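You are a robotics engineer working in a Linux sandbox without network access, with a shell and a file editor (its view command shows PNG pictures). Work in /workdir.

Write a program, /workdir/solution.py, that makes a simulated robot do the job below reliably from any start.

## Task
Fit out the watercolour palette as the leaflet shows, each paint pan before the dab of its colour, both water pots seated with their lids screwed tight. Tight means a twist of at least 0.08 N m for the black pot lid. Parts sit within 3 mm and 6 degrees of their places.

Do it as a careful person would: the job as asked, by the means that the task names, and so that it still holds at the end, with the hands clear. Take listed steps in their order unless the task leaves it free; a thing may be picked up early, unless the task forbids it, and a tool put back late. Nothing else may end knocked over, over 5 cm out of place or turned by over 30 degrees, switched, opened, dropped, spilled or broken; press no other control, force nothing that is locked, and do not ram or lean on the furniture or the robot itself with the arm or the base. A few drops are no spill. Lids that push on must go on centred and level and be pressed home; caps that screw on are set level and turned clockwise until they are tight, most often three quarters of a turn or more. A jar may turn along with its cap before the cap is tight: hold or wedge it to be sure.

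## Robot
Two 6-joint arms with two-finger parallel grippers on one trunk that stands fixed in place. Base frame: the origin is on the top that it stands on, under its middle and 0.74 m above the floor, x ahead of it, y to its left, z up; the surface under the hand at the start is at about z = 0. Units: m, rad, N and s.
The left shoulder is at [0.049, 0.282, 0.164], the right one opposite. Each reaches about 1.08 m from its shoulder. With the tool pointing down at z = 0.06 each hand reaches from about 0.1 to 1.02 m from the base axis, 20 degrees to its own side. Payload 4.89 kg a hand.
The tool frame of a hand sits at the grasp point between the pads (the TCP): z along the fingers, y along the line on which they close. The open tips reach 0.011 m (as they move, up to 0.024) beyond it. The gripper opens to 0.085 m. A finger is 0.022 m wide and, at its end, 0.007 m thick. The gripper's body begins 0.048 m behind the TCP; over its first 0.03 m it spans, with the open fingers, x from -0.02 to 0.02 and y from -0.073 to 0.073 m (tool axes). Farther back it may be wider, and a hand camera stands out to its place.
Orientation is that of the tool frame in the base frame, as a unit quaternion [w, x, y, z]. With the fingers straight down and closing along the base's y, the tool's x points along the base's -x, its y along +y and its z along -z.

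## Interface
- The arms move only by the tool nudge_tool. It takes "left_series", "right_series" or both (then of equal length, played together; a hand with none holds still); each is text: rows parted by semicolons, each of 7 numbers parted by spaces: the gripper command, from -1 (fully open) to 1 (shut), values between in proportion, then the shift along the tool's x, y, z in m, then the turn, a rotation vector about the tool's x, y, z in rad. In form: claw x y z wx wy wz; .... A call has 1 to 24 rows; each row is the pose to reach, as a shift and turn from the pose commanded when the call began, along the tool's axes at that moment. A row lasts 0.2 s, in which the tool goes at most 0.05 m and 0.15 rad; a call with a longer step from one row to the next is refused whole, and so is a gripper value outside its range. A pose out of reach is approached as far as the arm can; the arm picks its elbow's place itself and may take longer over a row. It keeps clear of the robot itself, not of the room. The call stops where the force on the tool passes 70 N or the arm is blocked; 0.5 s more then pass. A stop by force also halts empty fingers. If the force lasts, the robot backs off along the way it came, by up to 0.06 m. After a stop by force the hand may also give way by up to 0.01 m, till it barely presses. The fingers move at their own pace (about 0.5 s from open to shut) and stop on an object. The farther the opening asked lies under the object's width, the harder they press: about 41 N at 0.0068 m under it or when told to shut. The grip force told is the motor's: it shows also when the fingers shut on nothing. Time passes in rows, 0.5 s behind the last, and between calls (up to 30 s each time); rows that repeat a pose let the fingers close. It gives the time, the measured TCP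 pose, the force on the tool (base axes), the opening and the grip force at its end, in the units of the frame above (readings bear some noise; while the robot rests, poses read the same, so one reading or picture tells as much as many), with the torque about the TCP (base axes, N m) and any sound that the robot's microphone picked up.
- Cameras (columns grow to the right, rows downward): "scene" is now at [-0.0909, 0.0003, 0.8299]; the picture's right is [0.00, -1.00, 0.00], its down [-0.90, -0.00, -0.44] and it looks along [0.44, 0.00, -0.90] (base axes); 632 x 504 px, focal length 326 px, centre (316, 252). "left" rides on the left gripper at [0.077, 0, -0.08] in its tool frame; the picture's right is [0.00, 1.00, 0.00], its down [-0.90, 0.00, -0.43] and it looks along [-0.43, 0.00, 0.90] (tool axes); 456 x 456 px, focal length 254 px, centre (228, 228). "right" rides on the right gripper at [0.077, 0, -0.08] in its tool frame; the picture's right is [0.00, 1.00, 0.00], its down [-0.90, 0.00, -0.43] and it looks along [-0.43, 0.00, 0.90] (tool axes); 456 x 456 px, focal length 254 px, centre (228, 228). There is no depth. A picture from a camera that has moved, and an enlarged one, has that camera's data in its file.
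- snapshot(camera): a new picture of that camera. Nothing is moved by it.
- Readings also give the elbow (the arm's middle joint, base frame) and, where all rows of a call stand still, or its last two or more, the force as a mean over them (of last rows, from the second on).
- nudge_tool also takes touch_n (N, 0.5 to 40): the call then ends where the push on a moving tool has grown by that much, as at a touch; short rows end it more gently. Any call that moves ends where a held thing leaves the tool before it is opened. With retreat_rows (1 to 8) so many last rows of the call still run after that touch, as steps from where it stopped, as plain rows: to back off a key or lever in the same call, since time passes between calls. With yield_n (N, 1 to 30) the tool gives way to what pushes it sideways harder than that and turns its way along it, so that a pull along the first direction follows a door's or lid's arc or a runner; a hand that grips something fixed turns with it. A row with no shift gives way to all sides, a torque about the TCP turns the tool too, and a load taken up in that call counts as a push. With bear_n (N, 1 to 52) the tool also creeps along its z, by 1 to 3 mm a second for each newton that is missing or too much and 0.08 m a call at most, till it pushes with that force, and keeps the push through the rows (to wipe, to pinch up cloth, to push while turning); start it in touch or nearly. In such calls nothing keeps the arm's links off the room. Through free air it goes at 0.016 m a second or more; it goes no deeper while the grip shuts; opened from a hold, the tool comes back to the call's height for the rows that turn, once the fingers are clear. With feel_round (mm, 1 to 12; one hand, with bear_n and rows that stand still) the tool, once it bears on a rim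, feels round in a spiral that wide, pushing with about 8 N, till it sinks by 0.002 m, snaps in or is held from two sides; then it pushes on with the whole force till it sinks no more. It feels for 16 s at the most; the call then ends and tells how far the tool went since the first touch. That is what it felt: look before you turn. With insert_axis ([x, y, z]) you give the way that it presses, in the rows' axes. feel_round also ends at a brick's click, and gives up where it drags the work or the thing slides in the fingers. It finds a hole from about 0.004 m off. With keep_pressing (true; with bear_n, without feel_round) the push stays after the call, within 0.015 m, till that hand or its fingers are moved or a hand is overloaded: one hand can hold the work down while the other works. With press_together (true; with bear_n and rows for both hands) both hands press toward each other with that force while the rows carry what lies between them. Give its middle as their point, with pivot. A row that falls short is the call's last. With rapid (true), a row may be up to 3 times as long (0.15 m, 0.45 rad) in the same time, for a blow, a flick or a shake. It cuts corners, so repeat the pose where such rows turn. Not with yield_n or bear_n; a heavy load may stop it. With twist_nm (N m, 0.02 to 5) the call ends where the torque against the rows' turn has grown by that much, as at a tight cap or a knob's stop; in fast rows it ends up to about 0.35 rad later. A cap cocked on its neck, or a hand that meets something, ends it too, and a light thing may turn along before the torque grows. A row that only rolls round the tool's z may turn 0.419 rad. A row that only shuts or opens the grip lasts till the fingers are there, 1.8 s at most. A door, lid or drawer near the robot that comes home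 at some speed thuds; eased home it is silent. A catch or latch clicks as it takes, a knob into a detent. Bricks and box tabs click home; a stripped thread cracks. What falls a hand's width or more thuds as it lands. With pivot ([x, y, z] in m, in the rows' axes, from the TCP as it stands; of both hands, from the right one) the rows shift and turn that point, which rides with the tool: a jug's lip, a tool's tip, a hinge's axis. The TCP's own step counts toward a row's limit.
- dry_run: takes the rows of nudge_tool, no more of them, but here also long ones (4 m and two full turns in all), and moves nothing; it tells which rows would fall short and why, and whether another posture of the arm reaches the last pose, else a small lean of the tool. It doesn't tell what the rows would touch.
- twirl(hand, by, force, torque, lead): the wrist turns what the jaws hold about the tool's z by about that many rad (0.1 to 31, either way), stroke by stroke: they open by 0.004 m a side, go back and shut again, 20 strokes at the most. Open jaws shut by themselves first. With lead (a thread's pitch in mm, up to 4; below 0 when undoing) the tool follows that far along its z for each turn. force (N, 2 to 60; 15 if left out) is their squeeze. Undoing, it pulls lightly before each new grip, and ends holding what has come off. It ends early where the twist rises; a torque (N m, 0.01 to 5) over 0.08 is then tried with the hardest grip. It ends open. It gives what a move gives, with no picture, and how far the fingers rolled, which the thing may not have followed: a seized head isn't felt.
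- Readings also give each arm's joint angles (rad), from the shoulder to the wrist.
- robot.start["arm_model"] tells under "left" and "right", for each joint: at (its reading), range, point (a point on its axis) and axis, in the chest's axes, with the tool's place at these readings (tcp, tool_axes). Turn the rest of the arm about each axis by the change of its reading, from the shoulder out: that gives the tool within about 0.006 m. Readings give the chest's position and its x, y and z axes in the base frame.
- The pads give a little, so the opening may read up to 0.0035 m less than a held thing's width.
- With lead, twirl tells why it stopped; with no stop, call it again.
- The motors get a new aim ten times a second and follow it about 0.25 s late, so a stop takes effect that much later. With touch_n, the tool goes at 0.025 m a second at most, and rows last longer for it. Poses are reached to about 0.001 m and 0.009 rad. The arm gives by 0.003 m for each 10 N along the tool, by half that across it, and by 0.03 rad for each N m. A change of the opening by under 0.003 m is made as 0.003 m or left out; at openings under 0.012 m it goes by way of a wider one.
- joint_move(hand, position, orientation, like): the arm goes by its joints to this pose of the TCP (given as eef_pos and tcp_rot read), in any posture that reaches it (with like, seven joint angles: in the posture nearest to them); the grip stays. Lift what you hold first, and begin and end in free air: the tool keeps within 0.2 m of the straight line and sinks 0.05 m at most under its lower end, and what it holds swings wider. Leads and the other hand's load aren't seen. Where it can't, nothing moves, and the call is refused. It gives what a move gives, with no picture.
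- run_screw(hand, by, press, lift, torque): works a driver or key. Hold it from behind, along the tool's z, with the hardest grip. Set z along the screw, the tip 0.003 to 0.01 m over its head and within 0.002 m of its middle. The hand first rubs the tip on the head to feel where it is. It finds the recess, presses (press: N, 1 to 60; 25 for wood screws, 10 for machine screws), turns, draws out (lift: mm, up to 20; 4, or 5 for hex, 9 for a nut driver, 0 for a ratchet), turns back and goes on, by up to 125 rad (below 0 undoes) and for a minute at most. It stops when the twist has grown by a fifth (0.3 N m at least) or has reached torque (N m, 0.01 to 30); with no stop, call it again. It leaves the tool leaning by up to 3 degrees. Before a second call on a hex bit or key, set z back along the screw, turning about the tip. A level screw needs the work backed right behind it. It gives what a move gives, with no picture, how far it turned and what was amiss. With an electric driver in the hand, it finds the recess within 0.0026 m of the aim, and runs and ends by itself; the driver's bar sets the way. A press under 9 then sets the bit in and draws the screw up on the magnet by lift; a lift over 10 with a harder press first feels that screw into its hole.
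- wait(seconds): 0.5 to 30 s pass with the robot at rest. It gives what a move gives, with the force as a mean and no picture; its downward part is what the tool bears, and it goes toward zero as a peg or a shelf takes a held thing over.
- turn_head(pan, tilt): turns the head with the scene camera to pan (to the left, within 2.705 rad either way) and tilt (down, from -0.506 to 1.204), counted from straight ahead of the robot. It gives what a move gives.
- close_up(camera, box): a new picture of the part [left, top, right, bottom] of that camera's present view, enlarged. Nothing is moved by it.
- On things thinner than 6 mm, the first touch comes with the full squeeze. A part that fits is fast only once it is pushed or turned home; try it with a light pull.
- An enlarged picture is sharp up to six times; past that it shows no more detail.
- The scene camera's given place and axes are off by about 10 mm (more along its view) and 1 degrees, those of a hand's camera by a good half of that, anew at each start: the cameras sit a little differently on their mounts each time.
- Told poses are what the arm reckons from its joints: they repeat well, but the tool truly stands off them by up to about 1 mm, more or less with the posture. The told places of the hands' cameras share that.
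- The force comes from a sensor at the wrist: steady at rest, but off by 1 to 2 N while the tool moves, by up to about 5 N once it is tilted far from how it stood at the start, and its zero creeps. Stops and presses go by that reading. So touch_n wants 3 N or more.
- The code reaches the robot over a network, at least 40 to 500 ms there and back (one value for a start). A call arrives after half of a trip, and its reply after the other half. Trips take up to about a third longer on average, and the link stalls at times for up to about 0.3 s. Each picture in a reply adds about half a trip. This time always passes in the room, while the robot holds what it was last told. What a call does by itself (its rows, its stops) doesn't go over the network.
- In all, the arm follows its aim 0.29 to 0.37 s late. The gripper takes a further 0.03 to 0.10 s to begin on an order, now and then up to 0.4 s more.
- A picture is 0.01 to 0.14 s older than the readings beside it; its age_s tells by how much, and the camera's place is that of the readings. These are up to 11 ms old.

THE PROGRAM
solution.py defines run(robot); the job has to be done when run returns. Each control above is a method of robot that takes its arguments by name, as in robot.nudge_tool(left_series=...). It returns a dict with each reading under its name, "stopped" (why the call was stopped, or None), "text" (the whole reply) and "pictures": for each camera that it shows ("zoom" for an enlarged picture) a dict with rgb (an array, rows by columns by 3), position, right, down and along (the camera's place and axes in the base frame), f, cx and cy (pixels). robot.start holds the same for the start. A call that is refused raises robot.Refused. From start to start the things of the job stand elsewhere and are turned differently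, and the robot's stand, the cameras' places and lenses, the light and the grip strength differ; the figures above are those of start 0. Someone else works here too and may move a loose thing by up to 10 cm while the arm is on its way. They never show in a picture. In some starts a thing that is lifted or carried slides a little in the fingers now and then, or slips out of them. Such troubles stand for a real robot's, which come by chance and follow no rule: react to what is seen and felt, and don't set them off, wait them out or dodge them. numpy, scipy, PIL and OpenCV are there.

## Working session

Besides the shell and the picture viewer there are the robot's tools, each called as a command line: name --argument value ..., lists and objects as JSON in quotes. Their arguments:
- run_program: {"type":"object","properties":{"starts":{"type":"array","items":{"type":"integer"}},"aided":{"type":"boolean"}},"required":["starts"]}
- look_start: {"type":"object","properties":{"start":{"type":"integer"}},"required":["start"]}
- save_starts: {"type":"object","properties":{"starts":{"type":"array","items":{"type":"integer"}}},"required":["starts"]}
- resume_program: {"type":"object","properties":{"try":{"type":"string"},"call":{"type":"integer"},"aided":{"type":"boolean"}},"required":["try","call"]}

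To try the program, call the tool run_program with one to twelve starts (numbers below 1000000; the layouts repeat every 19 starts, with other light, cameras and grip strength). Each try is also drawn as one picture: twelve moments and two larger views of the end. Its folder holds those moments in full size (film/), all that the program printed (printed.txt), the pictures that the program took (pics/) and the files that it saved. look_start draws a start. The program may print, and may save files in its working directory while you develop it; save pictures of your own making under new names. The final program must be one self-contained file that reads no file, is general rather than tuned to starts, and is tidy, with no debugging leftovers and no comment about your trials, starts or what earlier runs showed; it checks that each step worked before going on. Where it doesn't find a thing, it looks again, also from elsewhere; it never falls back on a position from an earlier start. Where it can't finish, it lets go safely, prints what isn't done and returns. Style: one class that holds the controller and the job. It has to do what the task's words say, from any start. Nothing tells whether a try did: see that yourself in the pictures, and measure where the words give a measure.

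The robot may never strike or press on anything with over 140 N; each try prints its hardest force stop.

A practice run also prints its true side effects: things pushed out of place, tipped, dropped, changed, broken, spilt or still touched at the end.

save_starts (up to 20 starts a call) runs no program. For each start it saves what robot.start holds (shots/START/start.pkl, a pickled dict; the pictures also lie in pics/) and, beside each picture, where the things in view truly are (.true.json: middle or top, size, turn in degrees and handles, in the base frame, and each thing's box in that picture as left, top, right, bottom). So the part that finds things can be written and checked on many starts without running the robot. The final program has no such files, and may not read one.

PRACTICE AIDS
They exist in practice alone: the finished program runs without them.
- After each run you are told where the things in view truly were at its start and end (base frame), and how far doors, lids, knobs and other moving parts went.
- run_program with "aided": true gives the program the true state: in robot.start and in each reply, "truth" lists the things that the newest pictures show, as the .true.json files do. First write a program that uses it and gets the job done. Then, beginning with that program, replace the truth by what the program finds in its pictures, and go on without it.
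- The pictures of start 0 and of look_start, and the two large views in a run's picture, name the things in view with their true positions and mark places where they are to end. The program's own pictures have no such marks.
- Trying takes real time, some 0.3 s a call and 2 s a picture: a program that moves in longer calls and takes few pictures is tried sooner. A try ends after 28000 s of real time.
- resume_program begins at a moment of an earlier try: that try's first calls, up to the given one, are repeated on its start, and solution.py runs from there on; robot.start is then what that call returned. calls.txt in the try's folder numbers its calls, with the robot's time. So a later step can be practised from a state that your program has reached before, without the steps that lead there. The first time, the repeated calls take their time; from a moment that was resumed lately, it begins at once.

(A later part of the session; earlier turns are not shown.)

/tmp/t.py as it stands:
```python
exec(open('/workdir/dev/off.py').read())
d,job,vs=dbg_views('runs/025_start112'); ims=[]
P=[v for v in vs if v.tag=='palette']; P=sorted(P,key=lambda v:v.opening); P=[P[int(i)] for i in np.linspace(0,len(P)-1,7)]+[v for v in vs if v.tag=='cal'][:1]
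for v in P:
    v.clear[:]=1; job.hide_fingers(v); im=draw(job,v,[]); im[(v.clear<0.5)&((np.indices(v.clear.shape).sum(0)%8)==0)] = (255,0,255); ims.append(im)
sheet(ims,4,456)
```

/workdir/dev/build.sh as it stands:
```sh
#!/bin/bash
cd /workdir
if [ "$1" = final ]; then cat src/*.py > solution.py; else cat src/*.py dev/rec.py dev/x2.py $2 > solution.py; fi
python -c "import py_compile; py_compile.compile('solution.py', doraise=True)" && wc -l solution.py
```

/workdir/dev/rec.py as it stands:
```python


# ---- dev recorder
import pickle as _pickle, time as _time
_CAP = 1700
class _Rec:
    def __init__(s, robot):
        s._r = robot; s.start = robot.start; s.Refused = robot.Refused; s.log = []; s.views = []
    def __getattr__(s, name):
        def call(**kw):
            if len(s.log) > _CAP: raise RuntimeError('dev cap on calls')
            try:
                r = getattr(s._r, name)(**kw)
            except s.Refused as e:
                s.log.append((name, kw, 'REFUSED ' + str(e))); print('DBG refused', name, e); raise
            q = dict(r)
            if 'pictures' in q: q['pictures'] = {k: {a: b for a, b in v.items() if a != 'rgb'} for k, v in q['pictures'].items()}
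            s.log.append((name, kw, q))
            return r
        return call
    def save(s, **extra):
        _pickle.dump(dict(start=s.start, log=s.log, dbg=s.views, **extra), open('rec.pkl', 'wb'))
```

View /tmp/v.png

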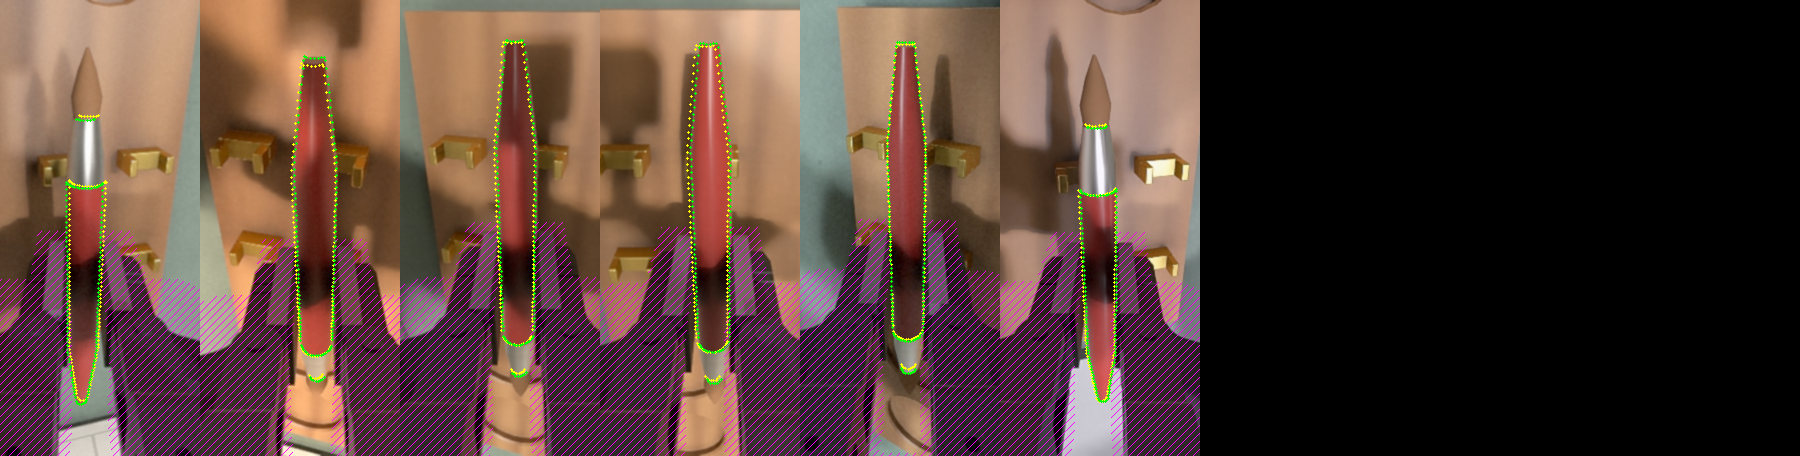

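```bash
cd /workdir; export OMP_NUM_THREADS=1 OPENBLAS_NUM_THREADS=1; sed -i "s/\[v for v in vs if v.tag=='cal'\]\[:1\]/[v for v in vs if v.tag=='cal' and v.camera!='scene'][:1]/" /tmp/t.py; python /tmp/t.py; cat src/30_setup.py src/50_plan.py
```

```text
    # ---------------------------------------------------------- finding the scene

    def clear_the_view(self):
        """Raises both hands over everything on the table and sets them aside."""
        for hand in SIDE:
            start, aside = self.aim[hand], frame(PARKING[hand], DOWN)
            raised = shifted(start, max(0, aside[2, 3] - start[2, 3]) * Z)
            self.parked[hand] = self.play(hand, self.glide(hand, start, raised) + self.glide(hand, raised, aside)) is None

    def overview(self):
        """The scene camera's whole view, and an enlarged one of the work."""
        whole = self.photo("scene")
        self.head_camera = whole.told
        return whole, self.photo("scene", grid([0.1, 0.6], [-0.5, 0.56], [0]))

    def find_palette(self, view):
        """The palette's pose as a view of the scene camera has it, and how well it fits.

        Its outline and its two strips each look the same when turned half round, so these turns are tried too.
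        """
        model, found = self.models["palette"], []
        turns = [np.eye(4)] + [frame(2 * middle, turn(np.pi * Z)) for middle in (NONE, np.mean(STRIP_PLACES, axis=0))]
        boards = self.find_flat("board", np.array([0.32, 0.03, PALETTE_TOP]), (0.2, 0.26), np.radians(range(0, 360, 4)), [view])
        for guess in (board @ half_turn for board, _ in boards[:4] for half_turn in turns):
            ray = unit(guess[:3, 3] - view.pose[:3, 3])
            shifts = grid(span(0.068, 0.004), span(0.068, 0.004), span(0.036, 0.018)) @ np.array([X, Y, ray])
            for pose in self.search(model[::2], [guess @ frame(NONE, turn(yaw * Z)) for yaw in span(0.06, 0.03)], shifts, [view], 0.002)[:3]:
                pose = self.fit(model, pose, [view], (0.005, 0.004, 0.003, 0.002, 0.0015), [1, 1, 0.02, 0.02, 0.02, 1])
                found.append((pose, self.agreement(self.models["pockets"], pose, [view], 0.001)))
            if max(score for _, score in found) > 0.82:
                break
        return max(found, key=lambda entry: entry[1])

    @staticmethod
    def levelled(pose, height):
        return frame((*pose[:2, 3], height), turn(np.arctan2(pose[1, 0], pose[0, 0]) * Z))

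    def look_from(self, hand, eye, target):
        """The tool pose that has the camera at the eye and the target clear of the fingers."""
        rotation = turn(swing(DOWN @ unit(np.array([-0.17, 0, 1])), unit(target - eye))) @ DOWN
        return frame(eye - rotation @ inverse(self.mount[hand])[:3, 3], rotation)

    def sight_palette(self, view):
        """The palette's pose as one view of a hand's camera has it, and how well it fits."""
        model = self.models["palette"]
        guesses = [self.palette @ frame(NONE, turn(yaw * Z)) for yaw in span(0.08, 0.02)]
        best = self.search(model, guesses, grid(span(0.054, 0.003), span(0.054, 0.003), span(0.008, 0.008)), [view], 0.002)[0]
        poses = [self.fit(model, best @ frame(columns * PAN_PITCH * X), [view], (0.005, 0.004, 0.003, 0.002, 0.0015, 0.001),
                          [1, 1, 1, 0.03, 0.03, 1]) for columns in (-1, 0, 1)]
        scores = [self.agreement(model, pose, [view], 0.001) for pose in poses]
        return poses[np.argmax(scores)], max(scores)

    def calibrate(self, hand):
        """Finds how a hand's camera sits on its mount, from views of the palette. Returns these views."""
        middle, views, sightings = self.palette[:3, 3], [], []
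        for yaw, offset, height in ((-1.0, (0.0, 0.06), 0.24), (-0.3, (-0.03, -0.07), 0.16), (0.4, (0.03, 0.07), 0.17),
                                    (1.1, (0.0, -0.06), 0.24), (0.7, (0.0, 0.0), 0.28), (-0.6, (0.0, 0.0), 0.28)):
            rotation = turn(-SIDE[hand] * (yaw + 0.4) * Z) @ DOWN
            if len(views) < 4 and self.go(hand, frame(middle + rotation @ (-0.02 - offset[0], offset[1], -height), rotation), FULL_OPENING):
                self.settle(hand)
                view = self.hide_fingers(self.photo(hand))
                pose, score = self.sight_palette(view)
                if score > 0.8:
                    views.append(view)
                    sightings.append(inverse(view.pose) @ pose)
        if len(views) < 3:
            return []
        correction, palette = self.solve_mount(views, sightings)
        if max(gap(view.told @ correction @ seen, palette)[0] for view, seen in zip(views, sightings)) > 0.004:
            return []
        self.correction[hand], self.palette = correction, palette
        for view, seen in zip(views, sightings):
            view.pose = self.palette @ inverse(seen)
        return views

    def solve_mount(self, views, sightings):
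        """The camera's correction and the palette's pose that make all sightings of it agree."""
        corners = grid([-0.12, 0.12], [-0.09, 0.09], [0])

        def unpack(values):
            return frame(values[:3], turn(values[3:6])), self.palette @ frame((*values[6:8], 0), turn(values[8] * Z))

        def misses(values):
            correction, palette = unpack(values)
            errors = [carry(view.told @ correction @ seen, corners) - carry(palette, corners) for view, seen in zip(views, sightings)]
            return np.r_[np.ravel(errors) / 0.0005, values[:3] / 0.008, values[3:6] / 0.012]

        return unpack(least_squares(misses, np.zeros(9), x_scale=1e-3, loss="soft_l1", f_scale=2).x)

    def find_furnishings(self, pan, tilt):
        """Finds the palette with its dabs, the leaflet's stand, the two mats and the walls. Returns whether it did."""
        self.clear_the_view()
        self.reading.update(self.robot.turn_head(pan=pan, tilt=tilt))
        whole, view = self.overview()
        seen, score = self.find_palette(view)
        if score < 0.62:
            return False
        self.palette = self.levelled(seen, PALETTE_TOP)
        self.leaflet, _ = self.find_flat("leaflet", np.array([0.56, 0.04, 0]), (0.15, 0.25), span(0.5, 0.035), [whole])[0]
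        self.make_slots(self.calibrate("left"))
        if any(slot.kind == "pan" and slot.tint is None for slot in self.slots) or not self.calibrate("right"):
            return False
        self.correction["scene"] = inverse(view.told) @ self.palette @ inverse(seen) @ view.pose
        for picture in (whole, view):
            picture.pose = picture.told @ self.correction["scene"]
        self.leaflet = self.fit(self.models["leaflet"], self.leaflet, [whole], (0.025, 0.015, 0.008, 0.004), LEVEL)
        for hand, side in SIDE.items():
            middle = np.array([0.33, self.palette[1, 3] + side * 0.33, MAT_TOP])
            self.mats[hand], _ = self.find_flat("mat", middle, (0.1, 0.1), span(0.5, 0.035), [view])[0]
        table, score = self.find_flat("table", np.array([0.33, 0.03, 0]), (0.1, 0.15), span(0.1, 0.02), [whole])[0]
        self.walls = [SimpleNamespace(outward=table[:3, :3] @ side, level=table[:3, 3] @ table[:3, :3] @ side + half - WALL_MARGIN)
                      for side, half in zip(WALL_SIDES, np.divide(TABLE_SIZE, 2))]
        return score > 0.25

    def make_slots(self, views):
        """Lists the places on the palette in the leaflet's order, each pan's with the colour of its dab."""
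        def add(name, kind, x, y, bottom, tint=None, colour=None, base=None):
            self.slots.append(SimpleNamespace(name=name, kind=kind, place=frame((x, y, bottom + SIZE[kind][2] / 2)),
                                              tint=tint, colour=colour, base=base, loose=kind == "lid", part=None, tries=0))

        self.slots = []
        dab, strip = grid(span(0.006, 0.002), span(0.002, 0.001), [0]), grid([-0.0135, 0.0135], [-0.004, -0.003, 0.003, 0.004], [0])
        for number, (x, y) in enumerate(PAN_PLACES):
            tint = self.tint(views, self.palette @ frame((x, y + DAB_OFFSET, 0)), dab, strip)
            add(f"paint pan {number + 1}", "pan", x, y, -SEAT_DEPTH["pan"], tint=tint)
        for number, (x, y) in enumerate(POT_PLACES):
            add(f"water pot {number + 1}", "pot", x, y, -SEAT_DEPTH["pot"])
        for pot in self.slots[-2:]:
            add(f"lid of {pot.name}", "lid", *pot.place[:2, 3], POT_BODY - SEAT_DEPTH["pot"], base=pot)
        for colour, (x, y) in BRUSH_PLACES.items():
            add(f"{colour} brush", "brush", x, y, -SEAT_DEPTH["brush"], colour=colour)
        for number, (x, y) in enumerate(DISH_PLACES):
            add(f"mixing dish {number + 1}", "dish", x, y, -SEAT_DEPTH["dish"])

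    def move_palette(self, pose):
        """Notes a new pose of the palette, and with it of the parts that sit in it."""
        for slot in self.slots:
            if slot.part:
                slot.part.pose = pose @ inverse(self.palette) @ slot.part.pose
        self.palette = pose

    def follow_palette(self, hand, views):
        """Notes where the views show the palette. Where they miss it, looks for it afresh and returns False."""
        model = self.models["pockets"]
        if len(self.support(model, self.palette, views)) < 30 * len(views):
            return True
        guesses = [self.palette @ frame(NONE, turn(yaw * Z)) for yaw in span(0.06, 0.02)]
        guesses = [self.palette, self.search(model, guesses, grid(span(0.014, 0.002), span(0.014, 0.002), [0]), views, 0.0012)[0]]
        leeway = [0.005, 0.005, 0.0005, 0.002, 0.002, 0.01]
        poses = [self.fit(model, guess, views, (0.003, 0.002, 0.0015, 0.001, 0.0007), leeway) for guess in guesses]
        scores = np.array([self.agreement(model, pose, views, 0.0007) for pose in poses])
        if scores.max() > 0.55:
            self.move_palette(self.levelled(poses[np.argmax(scores - (0, 0.08))], PALETTE_TOP))
            return True
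        self.park(hand)
        pose, score = self.find_palette(self.without(self.overview()[1:], self.others(self.load and self.load.part))[0])
        if score > 0.4:
            self.move_palette(self.levelled(pose, PALETTE_TOP))
        return False

    # ----------------------------------------------------------------- planning

    def possible_grips(self, kind):
        """Ways to hold a part, in sets of equal width and firmness: tool poses in the part's frame, and their flaws."""
        half = SIZE[kind] / 2
        if kind == "pan":
            axes, core = [(Y, 0), (X, 0.4), (Z, 0.8)], grid(*(span(0.9 * extent, 0.0015) for extent in half))
        elif kind == "pot":
            axes, core = [(Y, 0), (X, 0)], grid(span(0.01, 0.002), span(0.01, 0.002), np.arange(-0.016, 0.007, 0.0015))
        elif kind == "brush":
            axes, core = [(turn(roll * X) @ Y, 0) for roll in span(0.5, 0.25)], grid(span(0.008, 0.002), [0], span(0.004, 0.001))
        else:
            axes, core = [(turn(yaw * Z) @ Y, 0) for yaw in np.radians(range(0, 180, 15))], grid([0], [0], span(half[2], 0.0005))
            axes += [(Z, 1.0)] if kind == "lid" else []
        sets, asides = {}, (0, -0.005, 0.005, -0.0085, 0.0085, -0.012, 0.012) if kind == "pan" else (0, -0.005, 0.005)
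        for (axis, flaw), way in itertools.product(axes, (1, -1)):
            width = 2 * half[1] if kind in ("lid", "dish", "brush") and axis[2] < 0.9 else 2 * half @ axis
            first = unit(np.cross(np.cross(Z, axis), axis)) if axis[2] < 0.9 else X
            for pitch in np.radians(range(-50, 51, 10) if kind == "brush" else range(-180, 180, 10)):
                approach = turn(pitch * axis) @ first
                rotation = np.c_[np.cross(way * axis, approach), way * axis, approach]
                local = core @ rotation
                for aside, depth in itertools.product(asides, GRIP_DEPTHS[kind]):
                    cover = np.mean((np.abs(local[:, 0] - aside) < 0.0095) & (local[:, 2] < depth))
                    firm = cover > (0.3 if abs(aside) < 0.006 else 0.15) and depth > (0.003 if kind == "brush" else -0.002)
                    if cover > 0.03:
                        grip = frame(rotation @ (aside, 0, depth - self.tip_length(width)), rotation)
                        weakness = 2 * (1 - cover) + 20 * abs(aside) if firm else 0.2 / cover
                        sets.setdefault((round(width, 4), firm), []).append((grip, flaw + weakness))
        return [SimpleNamespace(width=width, firm=firm, poses=np.array([grip for grip, _ in grips]),
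                                flaws=np.array([flaw for _, flaw in grips])) for (width, firm), grips in sets.items()]

    def surroundings(self, parts):
        """Height maps widened by the margins that the fingers and the hand need, and by ampler ones."""
        heights = self.height_map(parts)
        return [self.widened(heights, margin) for margin in (0.002, 0.004, 0.010)]

    def hardship(self, hand, tools, width, surroundings):
        """For each tool pose, how awkward it is to hold something of a width there; infinite where it can't be done."""
        tight, medium, ample = surroundings
        cost = np.full(len(tools), np.inf)
        lean = np.arccos(np.clip(-tools[:, 2, 2], -1, 1))
        raised = tools.copy()
        raised[:, 2, 3] += HOVER
        index = np.flatnonzero((lean < 1.2) & self.posture(hand, tools).fine & self.posture(hand, raised).fine)
        fingers, body = (np.vstack(points) for points in zip(self.hand_points(width), self.hand_points(width + GRIP_PLAY)))
        for heights, points, least in ((tight, fingers, 0.0012), (medium, body, 0.003)):
            index = index[self.headroom(heights, tools[index], points) > least]
        if not len(index):
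            return cost
        room = np.minimum(*(self.elbow_room(hand, poses[index], width + GRIP_PLAY) for poses in (tools, raised)))
        cost[index] = (lean[index] ** 2 + 0.02 * self.posture(hand, tools[index]).roll ** 2
                       + np.where(room > 0.003, 0.5 * (room < 0.012), np.inf)
                       + 0.6 * (self.headroom(medium, tools[index], fingers) < 0.0012)
                       + 0.5 * (self.headroom(ample, tools[index], body) < 0.008))
        return cost

    def shunned(self, hand, tools):
        """Which of the tool poses resemble one that the arm has failed to get to."""
        like = np.zeros(len(tools), bool)
        for other, pose in self.failures:
            if other == hand:
                near = np.linalg.norm(tools[:, :3, 3] - pose[:3, 3], axis=1) < 0.02
                like |= near & ((tools[:, :3, :3] * pose[:3, :3]).sum((1, 2)) > 1 + 2 * np.cos(0.2))
        return like

    def takings(self, hand, kind, pose, surroundings, firm=True):
        """The firm or else the slight grips by which a hand can take a part at a pose, with their costs."""
        sets = []
        for grips in (grips for grips in self.grips[kind] if grips.firm == firm):
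            tools = pose @ grips.poses
            costs = grips.flaws + 0.5 * self.hardship(hand, tools, grips.width, surroundings)
            usable = np.isfinite(costs) & ~self.shunned(hand, tools)
            sets.append(SimpleNamespace(width=grips.width, poses=grips.poses[usable], costs=costs[usable]))
        return sets

    def best_move(self, hand, takings, goals, surroundings, most_lean):
        """The best way to bring a part to one of the goals without changing the grip, or None."""
        best = None
        for grips, goal in itertools.product(takings, goals):
            tools = goal @ grips.poses
            index = np.flatnonzero((-tools[:, 2, 2] > np.cos(most_lean)) & (grips.costs < (best.cost if best else np.inf)))
            index = index[~self.shunned(hand, tools[index])]
            costs = grips.costs[index] + self.hardship(hand, tools[index], grips.width, surroundings)
            if costs.min(initial=np.inf) < (best.cost if best else np.inf):
                best = SimpleNamespace(hand=hand, goal=goal, grip=grips.poses[index[costs.argmin()]], width=grips.width,
                                       cost=costs.min(), slot=None)
        return best

    def place_of(self, slot):
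        """The pose that a part has when it sits in a slot."""
        return self.palette @ slot.place

    def landing_of(self, slot):
        """The pose in which a part is set into a slot: a lid rests higher until it is screwed down."""
        return shifted(self.place_of(slot), THREAD_TRAVEL * slot.loose * Z)

    def free_spots(self, part, near):
        """A few level places on or by the mats with room around them, the best first."""
        heights = self.height_map(self.others(part))
        room = 0.5 * np.linalg.norm(SIZE[part.kind][:2]) + 0.008
        level = self.widened(heights, room) + self.widened(-heights, room) < 0.001
        free = cv2.distanceTransform((heights < MAT_TOP + 0.001).astype(np.uint8), cv2.DIST_L2, 3) * MAP_CELL
        spots = np.vstack([carry(mat, grid(span(0.18, 0.01), span(0.18, 0.01), [0])) for mat in self.mats.values()])
        rows, columns = self.cells(spots).T
        spots[:, 2] = heights[rows, columns]
        reach = np.min([np.linalg.norm((spots - ARM_BASE * (1, side, 1))[:, :2], axis=1) for side in SIDE.values()], axis=0)
        merit = np.minimum(free[rows, columns], 0.08) - 0.1 * np.linalg.norm(spots - near, axis=1) - np.maximum(0.3 - reach, 0)
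        merit[~level[rows, columns] | (spots[:, 2] > MAT_TOP + 0.001)] = -np.inf
        chosen = []
        while len(chosen) < 5 and np.isfinite(merit.max()):
            chosen.append(spots[merit.argmax()])
            merit[np.linalg.norm(spots - chosen[-1], axis=1) < 0.07] = -np.inf
        return chosen

    def standing(self, kind, spot, rotation):
        """The pose of a part that touches the level of a spot."""
        return frame(spot - (self.outline(kind) @ rotation[2]).min() * Z, rotation)

    def come_to_rest(self, kind, pose):
        """The pose that a part takes when it is let go, upright if it leans only a little."""
        if pose[2, 2] < 0.7:
            return pose
        spot = np.r_[pose[:2, 3], carry(pose, self.outline(kind))[:, 2].min()]
        return self.standing(kind, spot, turn(swing(pose[:3, 2], Z)) @ pose[:3, :3])

    def propped(self, lid, out):
        """Free poses in which a lid stands on its rim with its top against the side of the palette that faces one way."""
        heights = self.widened(self.height_map(self.others(lid)), 0.002)
        spots = out * (np.r_[PALETTE_SIZE, 0] / 2 + SIZE["lid"][2] / 2 + 0.002) + np.outer(span(0.08, 0.04), np.cross(Z, out))
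        poses = [self.standing("lid", spot * (1, 1, 0), self.palette[:3, :3] @ turn(swing(Z, -out))) for spot in carry(self.palette, spots)]
        return [pose for pose in poses if self.headroom(heights, pose, self.filling("lid") * (1, 1, 0.3))[0] > -0.002]

    def stages(self, part, upness):
        """Sets of poses in which a part may be set down on its way to standing upright, the best first."""
        kind = part.kind
        tilts = [0, 0.3, 0.55] * int(upness > -0.7) + [np.pi / 2] * int(upness < 0.7 and kind != "lid") + [np.pi] * int(upness < -0.7)
        if kind == "lid" and upness < -0.7:
            yield from (self.propped(part, out) for out in (X, -X, Y, -Y))
        for tilt, spot in itertools.product(tilts, self.free_spots(part, part.pose[:3, 3])):
            leans = [tilt * way * axis for way in (1, -1) for axis in ((X, Y) if kind == "pan" else (Y,))] if tilt else [NONE]
            yield [self.standing(kind, spot, turn(yaw * Z) @ turn(lean)) for yaw in np.radians(range(0, 360, 30)) for lean in leans]

    def plan(self, part, slot):
        """The next move that brings a part nearer its slot: into it, or to where it can be taken better."""
        kind, load = part.kind, self.load
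        hands = ["left", "right"] if kind == "pan" else ["right", "left"]
        around = self.surroundings(self.others(part))
        at_slot = self.surroundings(self.others(part, slot.base and slot.base.part))
        count = {"pan": 2, "pot": 4, "brush": 1}.get(kind, 12)
        goals = [self.landing_of(slot) @ frame(NONE, turn(2 * np.pi * k / count * Z)) for k in range(count)]
        ready = part.pose[2, 2] > 0.7 and (kind != "pan" or part.tints) and not (load and load.setbacks > 2)

        def into_slot(hand, takings):
            return self.best_move(hand, takings, goals, at_slot, 0.7 if kind == "brush" else 0.45)

        def leads_on(hand, rest):
            takings = self.takings(hand, kind, rest, around)
            if rest[2, 2] > 0.7:
                return into_slot(hand, takings)
            return any(self.best_move(hand, takings, stages, around, 1.15) for stages in self.stages(part, rest[2, 2]))

        for firm, hand in [(True, load.hand)] if load else itertools.product((True, False), hands):
            if load:
                takings = [SimpleNamespace(width=load.width, poses=load.grip[None], costs=np.zeros(1))]
            else:
                takings = self.takings(hand, kind, part.pose, around, firm)
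            if not any(len(grips.costs) for grips in takings):
                continue
            move = ready and firm and into_slot(hand, takings)
            if move:
                move.slot = slot
                return move
            for stages in self.stages(part, part.pose[2, 2]):
                moves = [self.best_move(hand, takings, [stage], around, 1.15) for stage in stages]
                for move in sorted(filter(None, moves), key=lambda move: move.cost)[:3]:
                    if any(leads_on(other, self.come_to_rest(kind, move.goal)) for other in hands):
                        return move
        return None
```

View /tmp/v.png

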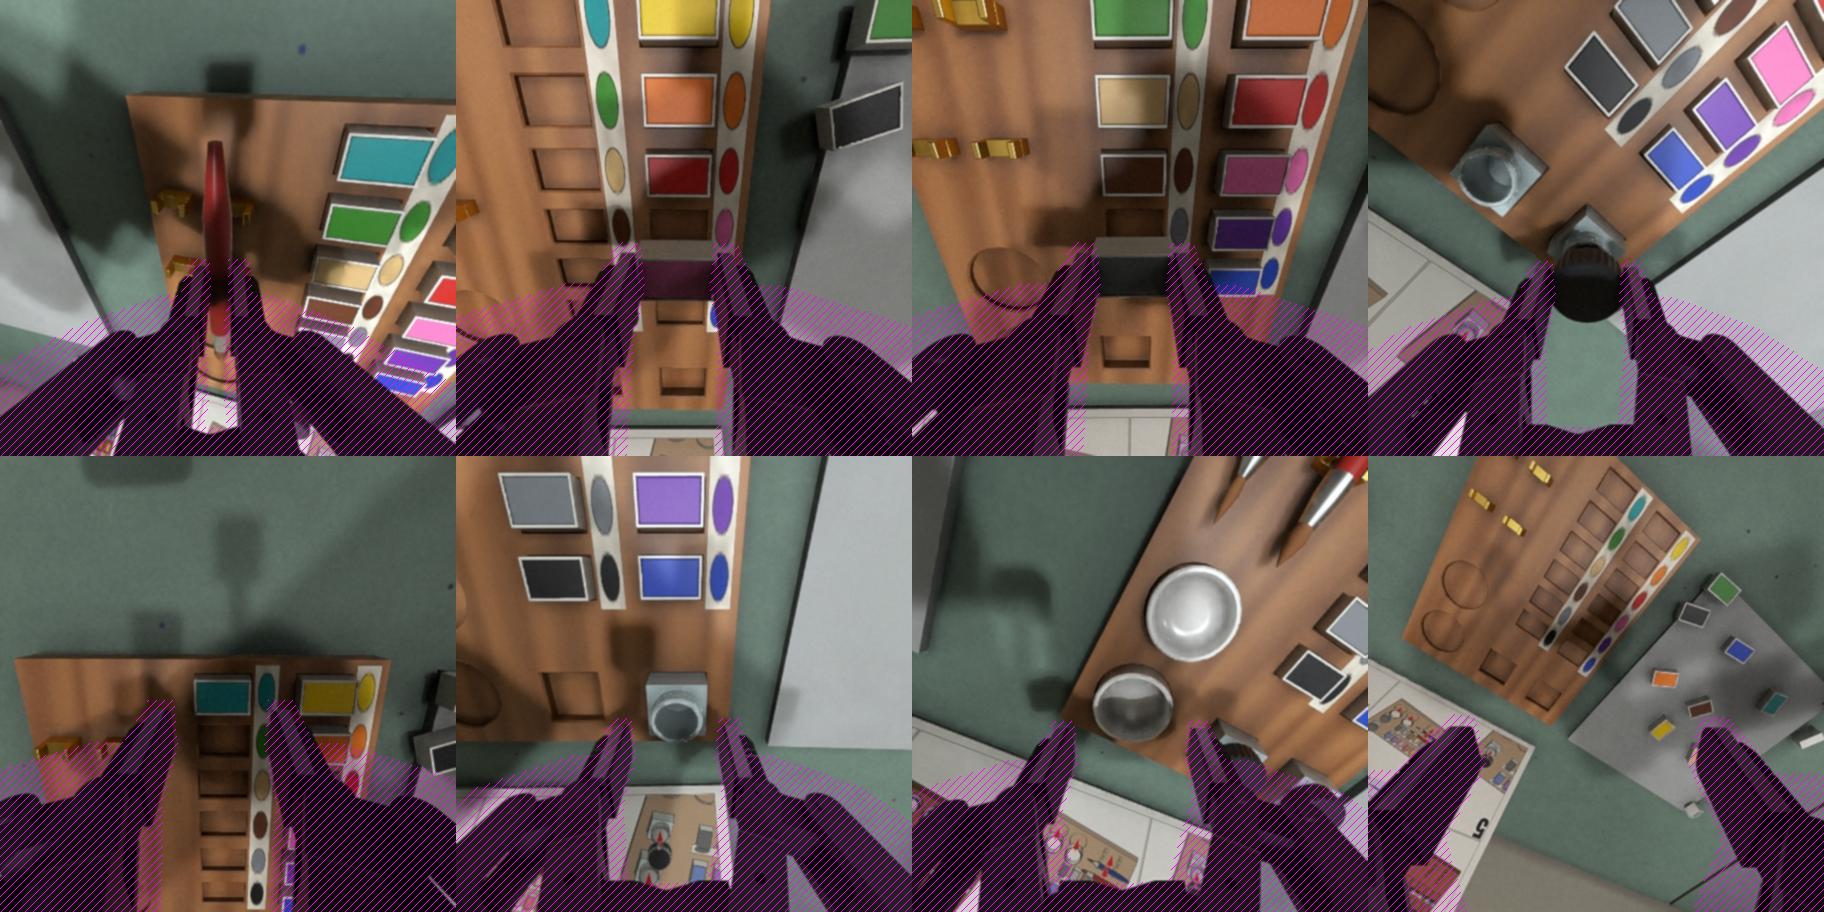

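```bash
cd /workdir; dev/build.sh
```

```text
1879 solution.py
```

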